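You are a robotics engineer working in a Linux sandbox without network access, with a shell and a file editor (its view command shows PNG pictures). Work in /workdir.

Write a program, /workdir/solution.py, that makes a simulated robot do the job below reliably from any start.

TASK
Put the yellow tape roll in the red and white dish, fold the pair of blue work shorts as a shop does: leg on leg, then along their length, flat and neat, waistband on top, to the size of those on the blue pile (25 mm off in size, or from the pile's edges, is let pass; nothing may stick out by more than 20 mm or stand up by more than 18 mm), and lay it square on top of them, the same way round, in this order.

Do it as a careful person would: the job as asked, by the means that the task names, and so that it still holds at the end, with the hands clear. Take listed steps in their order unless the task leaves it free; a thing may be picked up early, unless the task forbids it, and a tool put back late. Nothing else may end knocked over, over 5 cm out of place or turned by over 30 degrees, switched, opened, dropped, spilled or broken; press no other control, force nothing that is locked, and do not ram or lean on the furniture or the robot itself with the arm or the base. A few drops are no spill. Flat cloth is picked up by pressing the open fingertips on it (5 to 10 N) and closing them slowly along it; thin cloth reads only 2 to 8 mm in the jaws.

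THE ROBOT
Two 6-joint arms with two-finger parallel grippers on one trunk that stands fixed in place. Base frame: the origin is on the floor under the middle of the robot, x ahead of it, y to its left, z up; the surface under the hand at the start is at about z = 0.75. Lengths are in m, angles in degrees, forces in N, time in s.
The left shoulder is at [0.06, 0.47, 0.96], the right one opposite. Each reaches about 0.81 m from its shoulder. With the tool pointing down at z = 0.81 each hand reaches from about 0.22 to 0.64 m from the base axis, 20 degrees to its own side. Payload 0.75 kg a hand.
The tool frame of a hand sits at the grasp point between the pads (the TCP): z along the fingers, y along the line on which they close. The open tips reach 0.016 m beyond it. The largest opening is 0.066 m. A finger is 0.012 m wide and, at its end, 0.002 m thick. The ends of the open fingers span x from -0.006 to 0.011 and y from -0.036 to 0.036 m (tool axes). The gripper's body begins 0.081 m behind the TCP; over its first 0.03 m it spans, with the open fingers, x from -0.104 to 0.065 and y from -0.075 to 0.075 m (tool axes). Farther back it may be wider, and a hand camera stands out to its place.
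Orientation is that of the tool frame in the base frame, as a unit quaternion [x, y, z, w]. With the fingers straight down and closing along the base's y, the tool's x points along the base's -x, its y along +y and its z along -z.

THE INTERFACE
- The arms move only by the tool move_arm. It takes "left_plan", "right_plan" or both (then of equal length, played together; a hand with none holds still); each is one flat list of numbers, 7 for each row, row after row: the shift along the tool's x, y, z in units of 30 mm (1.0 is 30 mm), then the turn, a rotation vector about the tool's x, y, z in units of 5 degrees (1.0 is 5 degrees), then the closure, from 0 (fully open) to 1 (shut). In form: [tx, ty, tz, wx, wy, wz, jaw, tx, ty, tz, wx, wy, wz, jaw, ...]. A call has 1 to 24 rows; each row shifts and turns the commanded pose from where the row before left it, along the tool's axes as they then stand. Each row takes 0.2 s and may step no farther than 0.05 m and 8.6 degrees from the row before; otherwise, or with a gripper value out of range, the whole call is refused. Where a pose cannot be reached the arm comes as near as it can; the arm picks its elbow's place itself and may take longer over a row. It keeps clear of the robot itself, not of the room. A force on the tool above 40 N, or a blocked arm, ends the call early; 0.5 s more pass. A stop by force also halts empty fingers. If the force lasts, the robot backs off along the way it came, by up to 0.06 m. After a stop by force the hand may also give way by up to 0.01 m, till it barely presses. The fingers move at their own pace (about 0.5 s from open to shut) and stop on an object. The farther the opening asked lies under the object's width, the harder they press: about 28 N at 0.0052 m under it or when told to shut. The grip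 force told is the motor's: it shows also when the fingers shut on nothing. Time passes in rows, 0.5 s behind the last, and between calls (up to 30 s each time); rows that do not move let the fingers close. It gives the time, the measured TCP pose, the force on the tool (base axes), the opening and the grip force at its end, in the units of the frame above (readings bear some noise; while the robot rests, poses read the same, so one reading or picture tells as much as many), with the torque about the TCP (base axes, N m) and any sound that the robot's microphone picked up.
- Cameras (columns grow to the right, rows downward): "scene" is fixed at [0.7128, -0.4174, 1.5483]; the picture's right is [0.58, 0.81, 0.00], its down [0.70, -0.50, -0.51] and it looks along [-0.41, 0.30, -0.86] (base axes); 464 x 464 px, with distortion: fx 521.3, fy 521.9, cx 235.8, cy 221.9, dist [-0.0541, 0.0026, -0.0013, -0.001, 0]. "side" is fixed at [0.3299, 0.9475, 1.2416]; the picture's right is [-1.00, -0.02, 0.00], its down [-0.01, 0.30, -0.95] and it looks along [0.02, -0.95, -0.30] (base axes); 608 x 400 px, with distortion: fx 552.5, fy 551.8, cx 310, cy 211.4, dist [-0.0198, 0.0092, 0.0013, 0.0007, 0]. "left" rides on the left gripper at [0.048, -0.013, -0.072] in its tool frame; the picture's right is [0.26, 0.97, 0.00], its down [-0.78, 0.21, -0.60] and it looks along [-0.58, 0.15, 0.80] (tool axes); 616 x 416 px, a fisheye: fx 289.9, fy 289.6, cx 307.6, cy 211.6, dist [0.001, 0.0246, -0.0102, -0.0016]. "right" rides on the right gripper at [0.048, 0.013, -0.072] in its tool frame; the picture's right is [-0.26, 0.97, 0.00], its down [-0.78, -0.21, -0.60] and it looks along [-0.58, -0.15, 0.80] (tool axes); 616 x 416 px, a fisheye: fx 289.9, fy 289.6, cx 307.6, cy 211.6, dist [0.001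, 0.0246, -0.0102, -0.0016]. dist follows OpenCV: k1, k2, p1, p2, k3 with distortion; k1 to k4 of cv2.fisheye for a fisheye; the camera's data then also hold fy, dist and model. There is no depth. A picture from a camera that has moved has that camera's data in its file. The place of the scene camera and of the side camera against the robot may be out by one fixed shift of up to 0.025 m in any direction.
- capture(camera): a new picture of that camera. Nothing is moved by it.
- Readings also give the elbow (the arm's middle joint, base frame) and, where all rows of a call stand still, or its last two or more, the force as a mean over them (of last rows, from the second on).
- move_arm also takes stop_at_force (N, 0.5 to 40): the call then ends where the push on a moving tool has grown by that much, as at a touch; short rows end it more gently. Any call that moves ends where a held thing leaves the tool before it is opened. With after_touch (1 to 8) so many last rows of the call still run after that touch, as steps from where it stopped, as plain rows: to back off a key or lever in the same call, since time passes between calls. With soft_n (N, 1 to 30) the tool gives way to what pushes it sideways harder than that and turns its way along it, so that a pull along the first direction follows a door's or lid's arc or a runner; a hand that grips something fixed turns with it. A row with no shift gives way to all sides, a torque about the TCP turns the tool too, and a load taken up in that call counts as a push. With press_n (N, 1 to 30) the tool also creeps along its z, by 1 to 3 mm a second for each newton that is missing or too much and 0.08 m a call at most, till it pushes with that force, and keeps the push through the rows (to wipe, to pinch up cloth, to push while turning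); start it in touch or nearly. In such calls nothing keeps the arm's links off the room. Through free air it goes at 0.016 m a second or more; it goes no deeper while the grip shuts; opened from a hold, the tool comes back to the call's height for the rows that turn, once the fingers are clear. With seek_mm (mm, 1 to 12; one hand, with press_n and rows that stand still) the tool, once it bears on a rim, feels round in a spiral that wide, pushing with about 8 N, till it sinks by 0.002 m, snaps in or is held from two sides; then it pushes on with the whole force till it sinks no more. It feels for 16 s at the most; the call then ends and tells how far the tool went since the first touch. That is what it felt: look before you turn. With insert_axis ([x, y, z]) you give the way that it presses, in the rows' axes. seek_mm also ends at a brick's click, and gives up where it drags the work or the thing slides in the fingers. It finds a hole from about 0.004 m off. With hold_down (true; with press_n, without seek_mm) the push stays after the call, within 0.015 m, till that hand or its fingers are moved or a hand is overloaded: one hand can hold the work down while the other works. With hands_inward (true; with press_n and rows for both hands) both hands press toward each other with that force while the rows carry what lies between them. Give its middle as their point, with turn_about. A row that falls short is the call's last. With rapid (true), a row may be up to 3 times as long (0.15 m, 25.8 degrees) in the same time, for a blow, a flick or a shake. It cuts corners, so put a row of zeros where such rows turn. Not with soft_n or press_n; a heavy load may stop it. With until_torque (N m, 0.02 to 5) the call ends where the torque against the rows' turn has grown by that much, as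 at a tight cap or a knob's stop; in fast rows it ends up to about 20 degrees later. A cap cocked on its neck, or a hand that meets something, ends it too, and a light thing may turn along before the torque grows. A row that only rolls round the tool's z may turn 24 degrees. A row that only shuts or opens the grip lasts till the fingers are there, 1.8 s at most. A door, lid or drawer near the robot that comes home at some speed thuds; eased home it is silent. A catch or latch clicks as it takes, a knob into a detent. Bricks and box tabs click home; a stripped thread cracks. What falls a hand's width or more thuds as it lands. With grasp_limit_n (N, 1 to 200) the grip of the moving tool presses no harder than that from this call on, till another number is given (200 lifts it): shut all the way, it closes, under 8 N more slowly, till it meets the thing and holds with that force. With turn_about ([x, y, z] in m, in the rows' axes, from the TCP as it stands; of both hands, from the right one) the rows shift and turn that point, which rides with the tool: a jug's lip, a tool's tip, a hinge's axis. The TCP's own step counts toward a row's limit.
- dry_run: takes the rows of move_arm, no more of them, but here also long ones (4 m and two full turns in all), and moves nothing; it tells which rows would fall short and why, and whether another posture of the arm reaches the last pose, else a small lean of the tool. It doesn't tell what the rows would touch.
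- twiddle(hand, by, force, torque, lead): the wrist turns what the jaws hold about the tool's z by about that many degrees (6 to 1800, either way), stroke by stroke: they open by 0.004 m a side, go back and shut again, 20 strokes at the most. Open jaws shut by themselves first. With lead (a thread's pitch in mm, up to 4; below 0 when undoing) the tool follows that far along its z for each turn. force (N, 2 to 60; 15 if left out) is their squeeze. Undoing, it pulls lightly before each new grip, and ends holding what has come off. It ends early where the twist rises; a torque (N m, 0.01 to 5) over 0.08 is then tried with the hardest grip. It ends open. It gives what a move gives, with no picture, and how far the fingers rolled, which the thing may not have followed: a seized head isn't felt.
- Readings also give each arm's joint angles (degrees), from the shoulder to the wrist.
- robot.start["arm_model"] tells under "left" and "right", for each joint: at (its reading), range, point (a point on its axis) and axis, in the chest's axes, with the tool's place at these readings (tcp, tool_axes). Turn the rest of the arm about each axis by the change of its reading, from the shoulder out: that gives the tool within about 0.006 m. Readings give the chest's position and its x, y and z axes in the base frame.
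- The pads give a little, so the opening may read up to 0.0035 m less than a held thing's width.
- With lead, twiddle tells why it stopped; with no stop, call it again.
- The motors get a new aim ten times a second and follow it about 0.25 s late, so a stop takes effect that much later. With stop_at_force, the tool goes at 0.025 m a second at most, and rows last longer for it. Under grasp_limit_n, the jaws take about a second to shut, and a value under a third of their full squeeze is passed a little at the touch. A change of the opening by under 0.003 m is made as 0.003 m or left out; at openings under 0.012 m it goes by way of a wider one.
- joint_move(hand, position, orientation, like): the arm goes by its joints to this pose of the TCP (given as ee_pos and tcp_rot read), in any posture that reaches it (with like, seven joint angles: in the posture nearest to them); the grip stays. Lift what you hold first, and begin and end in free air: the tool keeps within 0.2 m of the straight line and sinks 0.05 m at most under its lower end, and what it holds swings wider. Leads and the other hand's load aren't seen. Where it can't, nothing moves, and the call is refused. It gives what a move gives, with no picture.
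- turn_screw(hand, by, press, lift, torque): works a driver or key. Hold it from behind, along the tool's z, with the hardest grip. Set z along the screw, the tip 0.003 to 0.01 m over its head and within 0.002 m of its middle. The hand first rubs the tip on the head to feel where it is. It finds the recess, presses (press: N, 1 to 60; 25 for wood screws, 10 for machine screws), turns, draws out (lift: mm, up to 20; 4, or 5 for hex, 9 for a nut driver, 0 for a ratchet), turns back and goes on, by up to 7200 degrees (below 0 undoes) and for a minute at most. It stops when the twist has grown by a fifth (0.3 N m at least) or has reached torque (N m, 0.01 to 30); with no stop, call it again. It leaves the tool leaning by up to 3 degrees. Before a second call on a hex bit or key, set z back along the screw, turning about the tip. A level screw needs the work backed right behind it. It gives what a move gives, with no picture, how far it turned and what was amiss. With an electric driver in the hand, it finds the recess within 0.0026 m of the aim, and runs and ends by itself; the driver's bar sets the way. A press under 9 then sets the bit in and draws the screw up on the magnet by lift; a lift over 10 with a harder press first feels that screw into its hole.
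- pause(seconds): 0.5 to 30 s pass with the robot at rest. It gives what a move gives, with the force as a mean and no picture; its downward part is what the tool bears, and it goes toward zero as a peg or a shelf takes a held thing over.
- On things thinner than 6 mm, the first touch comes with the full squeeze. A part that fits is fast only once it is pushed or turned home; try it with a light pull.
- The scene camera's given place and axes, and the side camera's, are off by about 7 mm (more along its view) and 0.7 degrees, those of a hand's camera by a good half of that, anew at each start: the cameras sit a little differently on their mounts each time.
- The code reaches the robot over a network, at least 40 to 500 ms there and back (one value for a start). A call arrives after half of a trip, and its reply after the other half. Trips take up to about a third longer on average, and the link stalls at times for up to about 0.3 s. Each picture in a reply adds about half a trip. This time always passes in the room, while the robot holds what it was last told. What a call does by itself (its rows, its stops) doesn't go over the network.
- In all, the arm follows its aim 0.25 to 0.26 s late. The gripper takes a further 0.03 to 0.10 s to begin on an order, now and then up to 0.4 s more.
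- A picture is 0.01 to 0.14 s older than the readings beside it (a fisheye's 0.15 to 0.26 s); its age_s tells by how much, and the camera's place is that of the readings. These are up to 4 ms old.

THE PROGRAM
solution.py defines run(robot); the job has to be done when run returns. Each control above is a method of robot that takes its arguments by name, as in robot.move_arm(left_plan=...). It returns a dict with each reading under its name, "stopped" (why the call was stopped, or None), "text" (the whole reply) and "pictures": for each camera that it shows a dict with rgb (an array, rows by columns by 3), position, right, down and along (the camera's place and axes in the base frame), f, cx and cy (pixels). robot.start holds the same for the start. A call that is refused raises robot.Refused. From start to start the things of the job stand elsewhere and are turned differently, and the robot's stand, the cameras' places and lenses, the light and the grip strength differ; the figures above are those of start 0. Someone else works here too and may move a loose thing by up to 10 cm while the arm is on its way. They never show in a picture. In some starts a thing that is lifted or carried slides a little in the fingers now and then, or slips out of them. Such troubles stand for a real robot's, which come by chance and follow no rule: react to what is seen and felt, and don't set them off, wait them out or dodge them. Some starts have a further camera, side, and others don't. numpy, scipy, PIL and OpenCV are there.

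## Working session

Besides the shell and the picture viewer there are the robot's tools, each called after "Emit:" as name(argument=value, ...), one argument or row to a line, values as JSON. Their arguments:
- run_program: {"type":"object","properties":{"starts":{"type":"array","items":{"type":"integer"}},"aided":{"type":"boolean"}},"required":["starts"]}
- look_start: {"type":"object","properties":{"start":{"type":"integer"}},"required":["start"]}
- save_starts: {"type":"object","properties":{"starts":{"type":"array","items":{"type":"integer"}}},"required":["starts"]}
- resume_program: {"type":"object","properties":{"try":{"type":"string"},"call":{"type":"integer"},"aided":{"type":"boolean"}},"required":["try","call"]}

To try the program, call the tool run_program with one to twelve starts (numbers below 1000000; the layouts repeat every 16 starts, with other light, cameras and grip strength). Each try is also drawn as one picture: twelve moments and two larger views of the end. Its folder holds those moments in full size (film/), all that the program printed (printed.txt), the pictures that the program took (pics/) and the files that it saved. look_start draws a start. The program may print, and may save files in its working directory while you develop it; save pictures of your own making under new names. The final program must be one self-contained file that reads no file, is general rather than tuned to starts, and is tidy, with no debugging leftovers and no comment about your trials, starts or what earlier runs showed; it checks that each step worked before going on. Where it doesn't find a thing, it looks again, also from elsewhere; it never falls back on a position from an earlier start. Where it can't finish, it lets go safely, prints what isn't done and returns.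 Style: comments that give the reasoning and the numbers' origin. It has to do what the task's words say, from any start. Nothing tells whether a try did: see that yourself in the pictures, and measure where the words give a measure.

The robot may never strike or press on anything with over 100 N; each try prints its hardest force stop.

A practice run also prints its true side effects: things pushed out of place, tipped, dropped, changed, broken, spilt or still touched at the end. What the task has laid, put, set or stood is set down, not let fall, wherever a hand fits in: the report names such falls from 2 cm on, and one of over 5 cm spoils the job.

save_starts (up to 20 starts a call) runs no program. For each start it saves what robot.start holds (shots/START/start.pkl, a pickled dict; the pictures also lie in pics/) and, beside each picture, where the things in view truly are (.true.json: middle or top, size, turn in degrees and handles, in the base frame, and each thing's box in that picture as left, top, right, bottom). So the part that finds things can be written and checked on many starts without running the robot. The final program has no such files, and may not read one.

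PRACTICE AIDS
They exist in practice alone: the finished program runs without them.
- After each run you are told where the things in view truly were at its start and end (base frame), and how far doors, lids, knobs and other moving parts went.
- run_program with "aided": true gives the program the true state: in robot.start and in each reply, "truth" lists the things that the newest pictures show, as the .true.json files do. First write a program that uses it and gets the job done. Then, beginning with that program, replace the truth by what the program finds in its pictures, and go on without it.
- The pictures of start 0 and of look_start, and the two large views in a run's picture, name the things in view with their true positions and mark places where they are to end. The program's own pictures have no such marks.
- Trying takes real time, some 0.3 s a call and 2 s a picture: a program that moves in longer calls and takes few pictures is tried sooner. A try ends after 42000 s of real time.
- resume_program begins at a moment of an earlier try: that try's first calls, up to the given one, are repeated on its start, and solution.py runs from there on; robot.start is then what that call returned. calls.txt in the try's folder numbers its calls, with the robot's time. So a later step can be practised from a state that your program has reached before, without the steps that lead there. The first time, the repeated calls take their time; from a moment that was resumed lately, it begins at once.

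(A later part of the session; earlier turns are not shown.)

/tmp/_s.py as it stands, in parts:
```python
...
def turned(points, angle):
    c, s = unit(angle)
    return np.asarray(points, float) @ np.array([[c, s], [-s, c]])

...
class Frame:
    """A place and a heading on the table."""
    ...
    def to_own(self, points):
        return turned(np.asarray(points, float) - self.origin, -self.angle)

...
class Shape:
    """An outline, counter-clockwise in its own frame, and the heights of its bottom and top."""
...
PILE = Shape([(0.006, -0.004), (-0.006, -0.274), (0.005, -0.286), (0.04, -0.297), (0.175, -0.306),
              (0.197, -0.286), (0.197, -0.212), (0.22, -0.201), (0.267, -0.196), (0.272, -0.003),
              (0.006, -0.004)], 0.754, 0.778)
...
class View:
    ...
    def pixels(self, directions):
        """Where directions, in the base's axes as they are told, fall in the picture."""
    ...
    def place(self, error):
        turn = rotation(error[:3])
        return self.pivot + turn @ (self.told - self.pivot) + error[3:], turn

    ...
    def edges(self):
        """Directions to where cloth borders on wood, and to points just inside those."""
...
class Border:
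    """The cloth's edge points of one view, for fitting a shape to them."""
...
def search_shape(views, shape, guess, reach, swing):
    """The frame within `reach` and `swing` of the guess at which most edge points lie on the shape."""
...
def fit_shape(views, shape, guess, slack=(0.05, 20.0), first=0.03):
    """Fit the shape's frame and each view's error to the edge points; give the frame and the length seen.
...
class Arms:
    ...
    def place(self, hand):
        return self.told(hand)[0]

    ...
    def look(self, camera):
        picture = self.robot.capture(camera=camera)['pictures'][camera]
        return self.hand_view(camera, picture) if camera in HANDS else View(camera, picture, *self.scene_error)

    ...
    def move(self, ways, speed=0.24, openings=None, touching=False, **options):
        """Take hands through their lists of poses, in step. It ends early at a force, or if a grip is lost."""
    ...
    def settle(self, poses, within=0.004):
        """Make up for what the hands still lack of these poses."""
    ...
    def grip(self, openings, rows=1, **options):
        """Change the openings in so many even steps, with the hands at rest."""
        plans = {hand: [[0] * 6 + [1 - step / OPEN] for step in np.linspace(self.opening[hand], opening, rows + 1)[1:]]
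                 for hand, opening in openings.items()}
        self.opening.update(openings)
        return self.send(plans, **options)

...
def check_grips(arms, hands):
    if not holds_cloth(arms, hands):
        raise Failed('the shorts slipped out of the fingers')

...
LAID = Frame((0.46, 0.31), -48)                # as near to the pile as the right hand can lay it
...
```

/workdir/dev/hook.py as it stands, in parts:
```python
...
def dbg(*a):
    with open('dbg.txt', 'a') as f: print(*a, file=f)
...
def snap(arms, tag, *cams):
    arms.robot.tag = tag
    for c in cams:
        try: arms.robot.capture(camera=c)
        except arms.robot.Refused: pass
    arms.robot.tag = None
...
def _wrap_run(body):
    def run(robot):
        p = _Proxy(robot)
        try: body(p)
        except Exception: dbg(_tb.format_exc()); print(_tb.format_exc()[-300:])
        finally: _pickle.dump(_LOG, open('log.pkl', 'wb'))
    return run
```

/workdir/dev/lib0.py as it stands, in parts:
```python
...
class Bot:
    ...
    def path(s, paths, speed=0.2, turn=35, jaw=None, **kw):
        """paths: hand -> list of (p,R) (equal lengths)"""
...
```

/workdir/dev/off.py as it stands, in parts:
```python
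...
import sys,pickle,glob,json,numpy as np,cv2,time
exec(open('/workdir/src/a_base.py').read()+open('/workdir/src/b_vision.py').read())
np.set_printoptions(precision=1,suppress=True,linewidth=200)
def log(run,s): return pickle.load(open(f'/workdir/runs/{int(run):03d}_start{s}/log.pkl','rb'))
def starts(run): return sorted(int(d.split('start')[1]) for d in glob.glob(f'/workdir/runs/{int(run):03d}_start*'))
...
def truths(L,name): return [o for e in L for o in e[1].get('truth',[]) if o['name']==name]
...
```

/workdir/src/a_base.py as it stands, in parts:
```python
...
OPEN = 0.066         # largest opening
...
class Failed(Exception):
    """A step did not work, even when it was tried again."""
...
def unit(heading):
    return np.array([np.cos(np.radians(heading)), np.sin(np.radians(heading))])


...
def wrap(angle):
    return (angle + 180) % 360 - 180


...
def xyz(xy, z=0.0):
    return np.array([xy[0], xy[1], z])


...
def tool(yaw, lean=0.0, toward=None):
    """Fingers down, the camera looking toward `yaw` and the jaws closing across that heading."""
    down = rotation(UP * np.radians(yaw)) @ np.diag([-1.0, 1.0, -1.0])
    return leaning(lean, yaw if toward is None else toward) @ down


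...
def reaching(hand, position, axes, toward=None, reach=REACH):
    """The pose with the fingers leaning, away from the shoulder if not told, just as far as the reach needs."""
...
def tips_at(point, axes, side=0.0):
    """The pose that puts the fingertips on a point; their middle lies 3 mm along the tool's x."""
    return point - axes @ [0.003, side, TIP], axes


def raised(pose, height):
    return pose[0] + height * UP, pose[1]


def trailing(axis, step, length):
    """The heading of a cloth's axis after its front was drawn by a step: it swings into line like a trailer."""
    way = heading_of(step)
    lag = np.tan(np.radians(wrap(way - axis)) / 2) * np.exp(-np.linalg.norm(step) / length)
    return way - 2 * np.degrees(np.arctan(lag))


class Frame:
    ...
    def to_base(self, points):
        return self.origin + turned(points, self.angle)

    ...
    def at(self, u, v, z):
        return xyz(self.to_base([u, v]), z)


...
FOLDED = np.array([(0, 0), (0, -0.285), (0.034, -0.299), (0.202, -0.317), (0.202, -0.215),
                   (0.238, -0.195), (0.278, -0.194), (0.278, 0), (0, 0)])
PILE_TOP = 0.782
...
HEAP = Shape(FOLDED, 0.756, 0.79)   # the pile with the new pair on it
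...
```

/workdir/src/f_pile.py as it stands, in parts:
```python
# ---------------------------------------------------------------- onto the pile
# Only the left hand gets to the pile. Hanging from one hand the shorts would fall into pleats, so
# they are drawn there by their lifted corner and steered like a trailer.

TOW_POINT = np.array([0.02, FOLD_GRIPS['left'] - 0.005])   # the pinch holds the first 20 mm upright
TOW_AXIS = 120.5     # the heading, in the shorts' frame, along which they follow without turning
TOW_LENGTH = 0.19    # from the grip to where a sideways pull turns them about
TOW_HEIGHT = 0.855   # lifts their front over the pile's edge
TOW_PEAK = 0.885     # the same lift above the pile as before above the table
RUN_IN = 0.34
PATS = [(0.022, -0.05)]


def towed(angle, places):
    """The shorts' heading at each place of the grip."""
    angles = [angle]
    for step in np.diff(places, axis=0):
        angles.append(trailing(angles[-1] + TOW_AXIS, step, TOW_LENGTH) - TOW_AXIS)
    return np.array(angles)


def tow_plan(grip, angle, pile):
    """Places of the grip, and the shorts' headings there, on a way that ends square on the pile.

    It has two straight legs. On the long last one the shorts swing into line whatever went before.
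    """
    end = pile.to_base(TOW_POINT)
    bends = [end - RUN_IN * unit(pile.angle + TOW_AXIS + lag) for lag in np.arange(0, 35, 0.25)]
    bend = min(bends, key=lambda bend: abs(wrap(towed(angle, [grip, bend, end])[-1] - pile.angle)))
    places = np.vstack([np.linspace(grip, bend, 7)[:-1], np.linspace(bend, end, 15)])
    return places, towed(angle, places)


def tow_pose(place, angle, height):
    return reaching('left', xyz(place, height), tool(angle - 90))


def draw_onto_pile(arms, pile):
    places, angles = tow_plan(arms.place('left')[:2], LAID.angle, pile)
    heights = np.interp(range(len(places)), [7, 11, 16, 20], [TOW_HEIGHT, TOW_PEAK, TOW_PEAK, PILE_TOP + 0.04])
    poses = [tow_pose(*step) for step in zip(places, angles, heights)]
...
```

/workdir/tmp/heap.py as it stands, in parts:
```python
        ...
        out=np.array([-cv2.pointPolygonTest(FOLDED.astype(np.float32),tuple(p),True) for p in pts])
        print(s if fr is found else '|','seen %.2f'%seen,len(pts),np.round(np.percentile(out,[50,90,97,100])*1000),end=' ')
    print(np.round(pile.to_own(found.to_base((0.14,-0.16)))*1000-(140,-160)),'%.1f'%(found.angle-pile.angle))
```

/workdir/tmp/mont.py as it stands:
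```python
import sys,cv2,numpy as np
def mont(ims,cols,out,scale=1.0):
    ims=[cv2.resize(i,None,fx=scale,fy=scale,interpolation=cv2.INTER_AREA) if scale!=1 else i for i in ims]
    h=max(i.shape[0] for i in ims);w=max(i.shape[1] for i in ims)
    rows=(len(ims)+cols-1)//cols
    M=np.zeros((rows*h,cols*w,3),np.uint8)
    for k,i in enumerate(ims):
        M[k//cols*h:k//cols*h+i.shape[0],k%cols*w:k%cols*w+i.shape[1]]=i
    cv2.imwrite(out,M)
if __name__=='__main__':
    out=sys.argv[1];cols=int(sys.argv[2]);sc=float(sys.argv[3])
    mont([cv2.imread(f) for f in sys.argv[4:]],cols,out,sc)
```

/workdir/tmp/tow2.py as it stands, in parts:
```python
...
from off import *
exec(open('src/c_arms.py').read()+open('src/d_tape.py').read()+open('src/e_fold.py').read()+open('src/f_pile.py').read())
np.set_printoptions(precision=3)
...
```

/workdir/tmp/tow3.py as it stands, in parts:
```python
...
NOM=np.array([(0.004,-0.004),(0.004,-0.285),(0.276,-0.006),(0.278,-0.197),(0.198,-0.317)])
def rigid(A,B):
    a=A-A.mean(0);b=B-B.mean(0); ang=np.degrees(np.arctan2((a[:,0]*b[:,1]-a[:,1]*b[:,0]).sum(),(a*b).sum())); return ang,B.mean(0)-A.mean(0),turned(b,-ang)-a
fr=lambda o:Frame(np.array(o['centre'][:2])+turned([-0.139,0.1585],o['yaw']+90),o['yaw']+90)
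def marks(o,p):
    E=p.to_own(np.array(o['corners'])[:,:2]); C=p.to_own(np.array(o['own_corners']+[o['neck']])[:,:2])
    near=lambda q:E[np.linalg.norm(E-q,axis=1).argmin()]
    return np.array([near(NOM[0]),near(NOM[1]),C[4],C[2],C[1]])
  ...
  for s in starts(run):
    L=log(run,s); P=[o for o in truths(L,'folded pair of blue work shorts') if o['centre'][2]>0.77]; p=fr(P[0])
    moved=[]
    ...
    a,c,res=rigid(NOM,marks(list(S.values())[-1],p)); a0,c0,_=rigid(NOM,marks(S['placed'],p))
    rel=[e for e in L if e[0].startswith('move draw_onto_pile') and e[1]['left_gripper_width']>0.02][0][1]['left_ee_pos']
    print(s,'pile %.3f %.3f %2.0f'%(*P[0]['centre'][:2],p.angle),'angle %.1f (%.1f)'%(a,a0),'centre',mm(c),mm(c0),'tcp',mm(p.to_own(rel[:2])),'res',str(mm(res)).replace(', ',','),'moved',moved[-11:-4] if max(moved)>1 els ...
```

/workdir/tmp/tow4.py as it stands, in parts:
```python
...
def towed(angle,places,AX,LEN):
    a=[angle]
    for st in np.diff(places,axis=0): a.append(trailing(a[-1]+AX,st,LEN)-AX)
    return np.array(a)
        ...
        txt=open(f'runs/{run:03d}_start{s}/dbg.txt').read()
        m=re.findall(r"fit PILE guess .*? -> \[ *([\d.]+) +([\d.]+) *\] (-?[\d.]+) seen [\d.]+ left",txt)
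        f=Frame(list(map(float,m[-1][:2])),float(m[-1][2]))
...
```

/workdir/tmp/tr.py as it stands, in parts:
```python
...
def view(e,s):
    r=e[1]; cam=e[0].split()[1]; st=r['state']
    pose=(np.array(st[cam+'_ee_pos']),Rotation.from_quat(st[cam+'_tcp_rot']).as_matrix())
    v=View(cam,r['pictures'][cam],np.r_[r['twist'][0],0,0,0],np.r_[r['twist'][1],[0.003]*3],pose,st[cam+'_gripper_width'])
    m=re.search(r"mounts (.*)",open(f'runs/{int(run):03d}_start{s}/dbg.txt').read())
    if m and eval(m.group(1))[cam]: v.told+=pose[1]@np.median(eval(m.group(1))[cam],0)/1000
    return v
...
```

View /workdir/tmp/a.png

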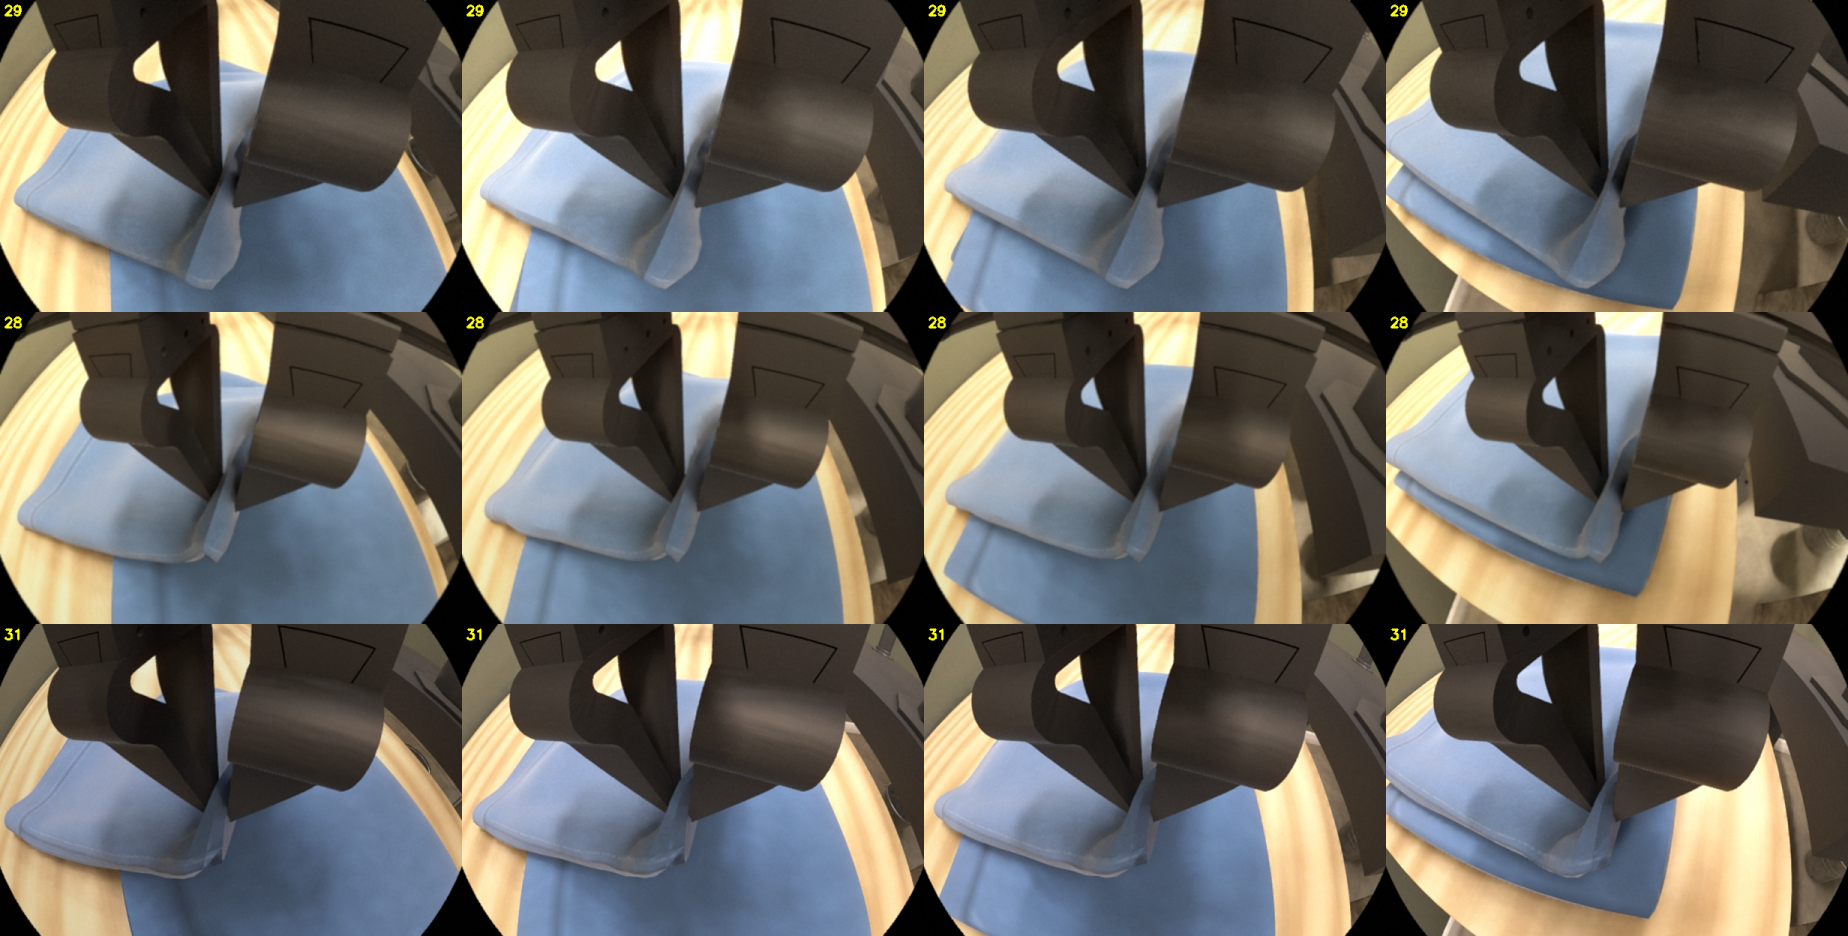

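```bash
cd /workdir && cat > tmp/pc.py <<'E'
import sys,re; sys.argv=['',17]; sys.path.insert(0,'dev'); sys.path.insert(0,'tmp')
from tr import view,log,starts
from off import *
from tr import view
from tow3 import NOM,rigid,fr,marks,mm
from mont import mont
PC=Shape([(0.16,0),(0,0),(0,-0.12)],0.754,0.780)
ims=[];R=[]
for s in starts(17):
    L=log(17,s); P=[o for o in truths(L,'folded pair of blue work shorts') if o['centre'][2]>0.77]; p=fr(P[-1])
    txt=open(f'runs/017_start{s}/dbg.txt').read()
    m=re.findall(r"fit PILE guess .*? -> \[ *([\d.]+) +([\d.]+) *\] (-?[\d.]+) seen [\d.]+ left",txt)
    f=Frame(list(map(float,m[-1][:2])),float(m[-1][2]))
    e=[e for e in L if e[0]=='cap left tow'][-1]; v=view(e,s); g=np.array(e[1]['state']['left_ee_pos'][:2])
    im=cv2.cvtColor(np.asarray(e[1]['pictures']['left']['rgb']),cv2.COLOR_RGB2BGR).copy()
    for px in v.pixels(v.edges()[0]): cv2.circle(im,tuple(map(int,px)),2,(0,0,255),-1)
    ims.append(im[::-1,::-1].copy())
    c,seen=fit_shape([v],PC,search_shape([v],PC,f,0.04,4),slack=(0.03,2),first=0.012)
    S=[o for e in L if e[0].startswith('cap') for o in e[1].get('truth',[]) if o['name'].startswith('pair')]
    a,cen,res=rigid(NOM,marks(S[-1],p)); M=marks(S[-1],p)
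    gp=p.to_own(g); body=turned(M.mean(0)-gp,-a)+gp-NOM.mean(0)
    print(s,'seen %.2f'%seen,'corner vs truth',mm(p.to_own(c.origin)),'%.1f'%(c.angle-p.angle),'tcp in: truth',mm(gp),'first fit',mm(f.to_own(g)),'corner fit',mm(c.to_own(g)),'body',mm(body))
    if s!=24: R.append([*body,*f.to_own(g),*c.to_own(g),*gp])
R=np.array(R)*1000
for n,i in (('first',2),('corner',4),('truth',6)): print(n,(R[:,:2]-R[:,i:i+2]).mean(0),(R[:,:2]-R[:,i:i+2]).std(0))
mont(ims,4,'tmp/a.png',0.7)
E
python tmp/pc.py
```

```text
20 seen 0.21 corner vs truth [4, -4] -0.4 tcp in: truth [31, -39] first fit [31, -45] corner fit [27, -35] body [7, -6]
21 seen 0.22 corner vs truth [2, 1] -3.4 tcp in: truth [32, -35] first fit [31, -47] corner fit [32, -34] body [4, 0]
22 seen 0.22 corner vs truth [8, -9] -2.9 tcp in: truth [28, -48] first fit [31, -47] corner fit [22, -37] body [-4, -3]
23 seen 0.20 corner vs truth [5, -15] -2.8 tcp in: truth [27, -45] first fit [31, -47] corner fit [23, -28] body [2, 7]
24 seen 0.22 corner vs truth [7, 1] 2.7 tcp in: truth [63, -55] first fit [31, -46] corner fit [53, -59] body [42, -3]
25 seen 0.20 corner vs truth [8, -15] -0.7 tcp in: truth [36, -45] first fit [33, -48] corner fit [28, -29] body [5, 3]
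26 seen 0.22 corner vs truth [5, -13] -0.1 tcp in: truth [33, -44] first fit [33, -46] corner fit [29, -32] body [14, 4]
27 seen 0.22 corner vs truth [6, -8] 1.8 tcp in: truth [37, -44] first fit [34, -46] corner fit [31, -38] body [10, 3]
28 seen 0.22 corner vs truth [6, -6] 0.4 tcp in: truth [34, -48] first fit [31, -47] corner fit [27, -42] body [7, -2]
29 seen 0.24 corner vs truth [7, -6] -0.5 tcp in: truth [50, -55] first fit [31, -49] corner fit [44, -48] body [27, -1]
30 seen 0.22 corner vs truth [6, 2] -0.0 tcp in: truth [35, -40] first fit [34, -45] corner fit [29, -42] body [9, 0]
31 seen 0.23 corner vs truth [6, 0] 2.2 tcp in: truth [41, -45] first fit [33, -45] corner fit [33, -46] body [20, -3]
first [-23.   46.8] [7.9 4. ]
corner [-20.4  37.6] [4.2 5.1]
truth [-25.9  44.6] [3.7 6.3]
```

View /workdir/tmp/a.png

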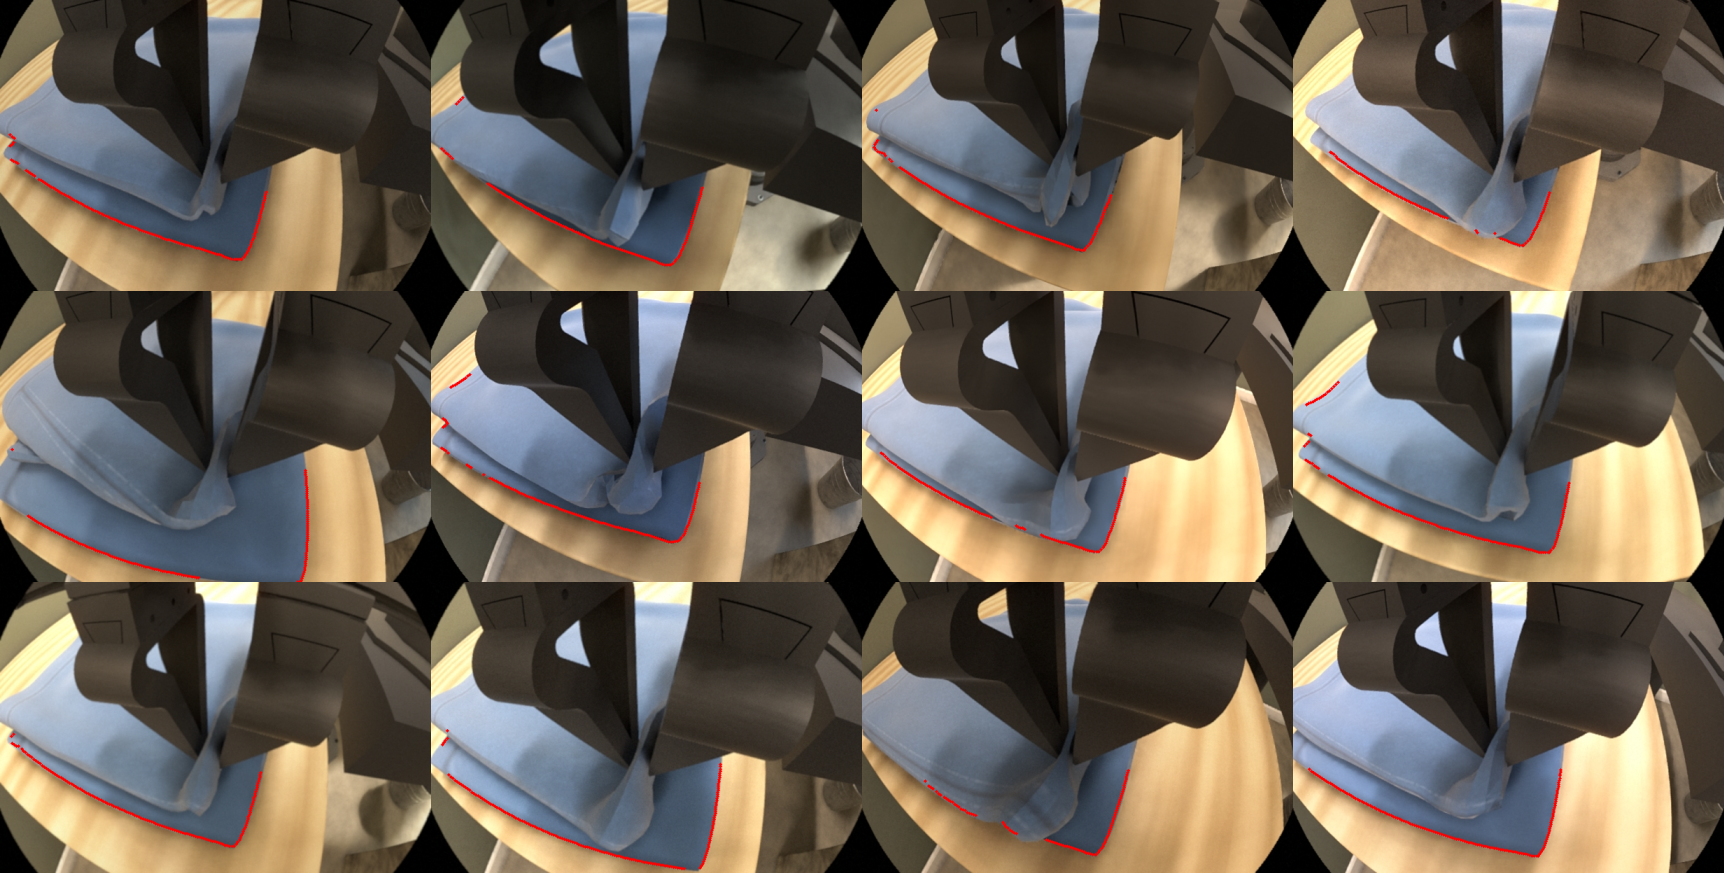

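```bash
cd /workdir && cat > tmp/tow5.py <<'E'
import sys,re; sys.argv=['',18]; sys.path.insert(0,'dev'); sys.path.insert(0,'tmp')
from tow4 import *
R=[]
for d in D:
    run=17 if d['s']<32 else 18; L=log(run,d['s'])
    rel=[e for e in L if e[0].startswith('move draw_onto_pile') and e[1]['left_gripper_width']>0.02][0][1]['left_ee_pos']
    g=d['p'].to_own(rel[:2]); M=turned(d['M']-g,-(d['a']-d['p'].angle)); R.append(M.ravel()*1000)
R=np.array(R); print('corner, far end, neck, waistR, hemR relative to the TCP, turned square'); print(R[:11].mean(0)); print(R[11:].mean(0)); print(R.std(0))
for d in D: print(d['s'],'%.1f'%(d['a']-towed(-48,d['pl'],132,0.16)[-1]),end=' | ')
E
python tmp/tow5.py
```

```text
corner, far end, neck, waistR, hemR relative to the TCP, turned square
[ -16.6   36.3  -24.4 -243.   251.3   39.2  260.8 -150.2  170.  -272.8]
[ -17.    33.9  -25.7 -246.2  252.6   40.1  262.  -149.   164.3 -271.9]
[ 6.8  7.2  6.8  9.4  4.2  7.8  7.3  8.4 12.6  9.3]
20 -0.4 | 21 1.2 | 22 0.7 | 23 -2.3 | 25 -1.5 | 26 -2.2 | 27 0.0 | 28 -0.0 | 29 -1.9 | 30 2.3 | 31 -1.2 | 32 -0.7 | 33 2.2 | 34 -0.3 | 35 2.3 | 36 -2.1 | 37 -1.0 | 38 1.3 | 39 0.7 | 40 0.3 | 41 -0.4 | 42 1.4 | 43 0.7 | 
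```

```bash
cd /workdir && for k in TRAILING_SIDES STRIP LOWER_HALF PILE WAIST_CORNER HEAP; do echo $k $(grep -h "fit $k " runs/018_start*/dbg.txt | sed 's/.*seen \([0-9.]*\).*/\1/'); done; for s in $(seq 32 43); do echo $s $(grep -E "lift:|check_fold.*move|draw_onto_pile.*move L|draw_round:9[0-9][0-9] move|lay_flap.*n=[12][0-9]" runs/018_start$s/dbg.txt | sed 's/.* \([LR]\) n=.*w=0.0*\([0-9]*\) g=\([0-9]*\).*/\1\2\/\3/' | tr '\n' ' '); done; grep -h "SHORT [lr]" runs/018_start*/dbg.txt | cut -c1-250; python - <<'E'
def sub(f,a,b):
    s=open(f).read(); assert s.count(a)==1,(f,a,s.count(a)); open(f,'w').write(s.replace(a,b))
open('src/f_pile.py','w').write('''# ---------------------------------------------------------------- onto the pile
# Only the left hand gets to the pile. Hanging from one hand the shorts would fall into pleats, so
# they are drawn there by their lifted corner and steered like a trailer.

TOW_POINT = np.array([0.021, -0.038])   # the grip in the folded shorts' frame; the jaws hold 21 mm upright
TOW_AXIS = 132       # the heading from the shorts' middle to the grip: drawn along it they don't turn
TOW_LENGTH = 0.16    # and the distance between the two
TOW_HEIGHT = 0.855   # lifts their front well over the pile's edge
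SET_HEIGHT = PILE_TOP + 0.04
RUN_IN = 0.34        # two tow lengths, which leave a tenth of an error in the first heading
# Where the cloth stands highest: along the cross fold and at both ends of the waistband. Each pat
# has its u and v, its yaw, its opening and the thickness of the cloth there, pressed flat.
PATS = ((0.022, -0.05, 0, 0.06, 0.005), (0.018, -0.045, 0, 0.026, 0.005), (0.018, -0.14, 0, 0.06, 0.005),
        (0.018, -0.235, 0, 0.06, 0.004), (0.248, -0.182, -90, 0.026, 0.0), (0.255, -0.032, 0, 0.04, 0.0))


def towed(angle, places):
    """The shorts' heading at each place of the grip."""
    angles = [angle]
    for step in np.diff(places, axis=0):
        angles.append(trailing(angles[-1] + TOW_AXIS, step, TOW_LENGTH) - TOW_AXIS)
    return np.array(angles)


def tow_plan(grip, angle, pile):
    """Places of the grip, and the shorts' headings there, on a way that ends square on the pile.

    It has two straight legs. On the long last one the shorts swing into line whatever went before.
    """
    end = pile.to_base(TOW_POINT)
    bends = [end - RUN_IN * unit(pile.angle + TOW_AXIS + lag) for lag in np.arange(0, 35, 0.25)]
    bend = min(bends, key=lambda bend: abs(wrap(towed(angle, [grip, bend, end])[-1] - pile.angle)))
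    places = np.vstack([np.linspace(grip, bend, 7)[:-1], np.linspace(bend, end, 15)])
    return places, towed(angle, places)


def tow_pose(place, angle, height):
    return reaching('left', xyz(place, height), tool(angle - 90))


def follow_pile(arms, pile):
    """The cloth can drag the pile's top pair along; measure its corner, which lies just ahead of the hand."""
    views = [arms.look('left')]
    corner, seen = fit_shape(views, PILE_CORNER, search_shape(views, PILE_CORNER, pile, 0.05, 4), (0.03, 2), 0.012)
    if seen < 0.12:
        return pile
    # Across its line of sight the camera is surer than along it.
    return Frame(pile.to_base(pile.to_own(corner.origin) * (0.8, 0.5)), pile.angle)


def draw_onto_pile(arms, pile):
    """Gives the pile's frame as it was last seen."""
    places, angles = tow_plan(arms.place('left')[:2], LAID.angle, pile)
    heights = np.interp(range(len(places)), [len(places) - 4, len(places) - 1], [TOW_HEIGHT, SET_HEIGHT])
    poses = [tow_pose(*step) for step in zip(places, angles, heights)]
    for leg in (poses[:7], poses[7:-1]):
        arms.move({'left': leg}, speed=0.15)
        check_grips(arms, ['left'])
    pile = follow_pile(arms, pile)
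    end = tow_pose(pile.to_base(TOW_POINT), pile.angle, SET_HEIGHT)
    arms.move({'left': [end]}, speed=0.1)
    arms.settle({'left': end}, 0.003)
    arms.grip({'left': 0.033})
    arms.move({'left': [tow_pose(pile.to_base(TOW_POINT + (back, 0)), pile.angle, SET_HEIGHT + rise)
                        for back, rise in ((-0.01, 0.045), (0.0, 0.065))]})
    return pile


def pat(arms, pile, u, v, yaw, opening, thickness):
    """Press the cloth down with both fingertips; stroking it would pull the layers apart."""
    pose = reaching('left', *tips_at(pile.at(u, v, PILE_TOP + thickness), tool(pile.angle + yaw)))
    arms.move({'left': [raised(pose, 0.06)]}, openings={'left': opening})
    arms.move({'left': [raised(pose, 0.02), pose]}, speed=0.08, touching=True)
    arms.grip({'left': opening}, 2)
    arms.move({'left': [raised(pose, 0.06)]})


def check_pile(arms, pile):
    """Seen from above, the heap has to show the pile's outline and no cloth far outside it."""
    arms.move({'left': [(pile.at(0.14, -0.05, 1.1), tool(pile.angle - 90))]}, openings={'left': OPEN})
    view = arms.look('left')
    _, seen = fit_shape([view], HEAP, pile, slack=(0.01, 2))
    points = pile.to_own(Border(view, HEAP).points())
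    points = points[np.linalg.norm(points - FOLDED.mean(0), axis=1) < 0.4]
    outside = [-cv2.pointPolygonTest(FOLDED.astype(np.float32), tuple(point), True) for point in points]
    if seen < 0.4 or np.percentile(outside, 97) > 0.025:
        raise Failed('cloth shows beyond the edges of the pile')


def lay_on_pile(arms, pile):
    pile = draw_onto_pile(arms, pile)
    for where in PATS:
        pat(arms, pile, *where)
    check_pile(arms, pile)
''')
sub('src/a_base.py',"HEAP = ","PILE_CORNER = Shape([(0.16, -0.006), (0.006, -0.006), (0.003, -0.12)], 0.754, 0.78)\nHEAP = ")
E
cat > dev/g5.py <<'E'

def _after(name, tag, *cams):
    fn = globals()[name]
    def wrapped(arms, *a, **k):
        r = fn(arms, *a, **k); dbg('==', name, *([r] if isinstance(r, np.ndarray) else [r.origin, r.angle] if isinstance(r, Frame) else [])); snap(arms, tag, *cams); return r
    globals()[name] = wrapped
_after('lay_flap', 'released', 'left')
_after('follow_pile', 'followed')
_after('draw_onto_pile', 'placed', 'right')
_after('pat', 'pat', 'right')
_run = run
def _body(robot):
    try: _run(robot)
    finally: dbg('mounts', {h: np.round(np.array(m) * 1000, 1).tolist() for h, m in _ARMS[-1].mounts.items()})
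run = _wrap_run(_body)
E
dev/build.sh dev/g5.py && python dev/mock.py 0 5 9 11 2>&1 | tail -12
```

```text
TRAILING_SIDES 0.52 0.54 0.53 0.37 0.40 0.46 0.46 0.55 0.58 0.40 0.55 0.54
STRIP 1.38 1.38 1.38 1.37 1.38 1.38 1.37 1.40 1.35 1.38 1.40 1.37
LOWER_HALF 0.64 0.76 0.67 0.62 0.84 0.63 0.63 0.68 0.76 0.61 0.70 0.68
PILE 0.70 0.79 0.74 0.83 0.78 0.70 0.70 0.69 0.87 0.71 0.94 0.90
WAIST_CORNER 0.20 0.19 0.22 0.13 0.15 0.20 0.20 0.19 0.19 0.16 0.21 0.19 0.21
HEAP 0.72 0.86 0.85 0.79 0.76 0.75 0.75 0.50 0.84 0.73 0.84 0.81
32 L30/21 R30/20 R30/20 L30/21 R30/20 L30/21 R30/21 L80/20 R68/25 R657/0 L53/19 L53/19 L331/0 L661/0 R657/0
33 L29/22 R42/4 R42/4 L29/22 R43/4 L29/22 R43/4 L30/22 R43/5 L79/19 R80/14 R660/0 L68/17 L66/16 L328/0
34 L20/23 R32/23 R32/23 L20/23 R32/23 L18/23 R32/23 L101/22 R83/10 R657/0 L52/23 L52/23 L335/0 L659/0 R657/0
35 L29/20 R36/21 R36/21 L29/20 R36/20 L29/20 R32/20 L76/23 R72/27 R659/0 L68/28 L65/27 L328/0
36 L80/4 R42/4 R46/3 L80/4 R38/3 L80/5 R38/3 L105/20 R73/20 R661/0 L66/12 L70/12 L329/0
37 L63/27 R33/27 R33/27 L69/27 R33/27 L66/27 R33/27 L106/28 R76/23 R660/0 L86/28 L89/27 L327/0 L660/0 R660/0
38 L36/26 R42/23 R42/22 L39/27 R42/22 L39/28 R39/21 L70/24 R62/25 R658/0 L62/22 L62/22 L333/0 L661/0 R658/0
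39 L40/33 R40/20 R40/20 L43/21 R40/20 L43/20 R40/20 L65/18 R76/20 R659/0 L61/18 L61/17 L331/0
40 L29/21 R35/21 R35/21 L29/20 R35/21 L29/20 R35/20 L69/23 R73/23 R659/0 L62/20 L62/20 L332/0 L659/0 R659/0
41 L48/20 R43/4 R43/4 L29/20 R46/4 L29/20 R46/4 L79/18 R84/12 R655/0 L60/14 L60/14 L329/0 L658/0 R655/0
42 L26/29 R36/29 R36/29 L26/29 R36/29 L26/29 R36/29 L70/24 R76/22 R660/0 L60/26 L60/25 L328/0
43 L24/20 R37/20 R37/20 L20/19 R36/20 L20/19 R36/20 L66/18 R73/25 R660/0 L63/17 L65/18 L335/0 L656/0 R660/0
 55 t=61.5(823) draw_round:922 move L n=20 p=[0.635 0.183 0.864] d=[ 357 -198    5] F=[13 -5 -5] w=0.0029 g=22  SHORT right row 5 (row 5: the arm is stretched; short by 0.012 m and 1.0 degrees)
 55 t=61.5(823) draw_round:922 move R n=20 p=[0.227 0.116 0.992] d=[ 93 145 -31] F=[ 0 -2 -4] w=0.0043 g=4  SHORT right row 5 (row 5: the arm is stretched; short by 0.012 m and 1.0 degrees)
0 173s; Not done: laying them square on the pile. Reason: cloth shows beyond the edges of the pile.
5 175s; Not done: laying them square on the pile. Reason: cloth shows beyond the edges of the pile.
9 175s; Not done: laying them square on the pile. Reason: cloth shows beyond the edges of the pile.
11 176s; 
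approach:664 hands starts [0, 5, 9, 11] e.g. 0.049
touch:654 hands starts [0, 5, 9, 11] e.g. 0.046
touch:655 hands starts [0, 5, 9, 11] e.g. 0.047
lift:675 hands starts [0, 5, 9, 11] e.g. 0.039
fold_along_length:1037 hands starts [0, 5, 9, 11] e.g. 0.038
fold_along_length:1040 hands starts [0, 5, 9, 11] e.g. 0.049
fold_along_length:1042 hands starts [0, 5, 9, 11] e.g. 0.047
draw_onto_pile:1105 left roll starts [9] e.g. 168
```

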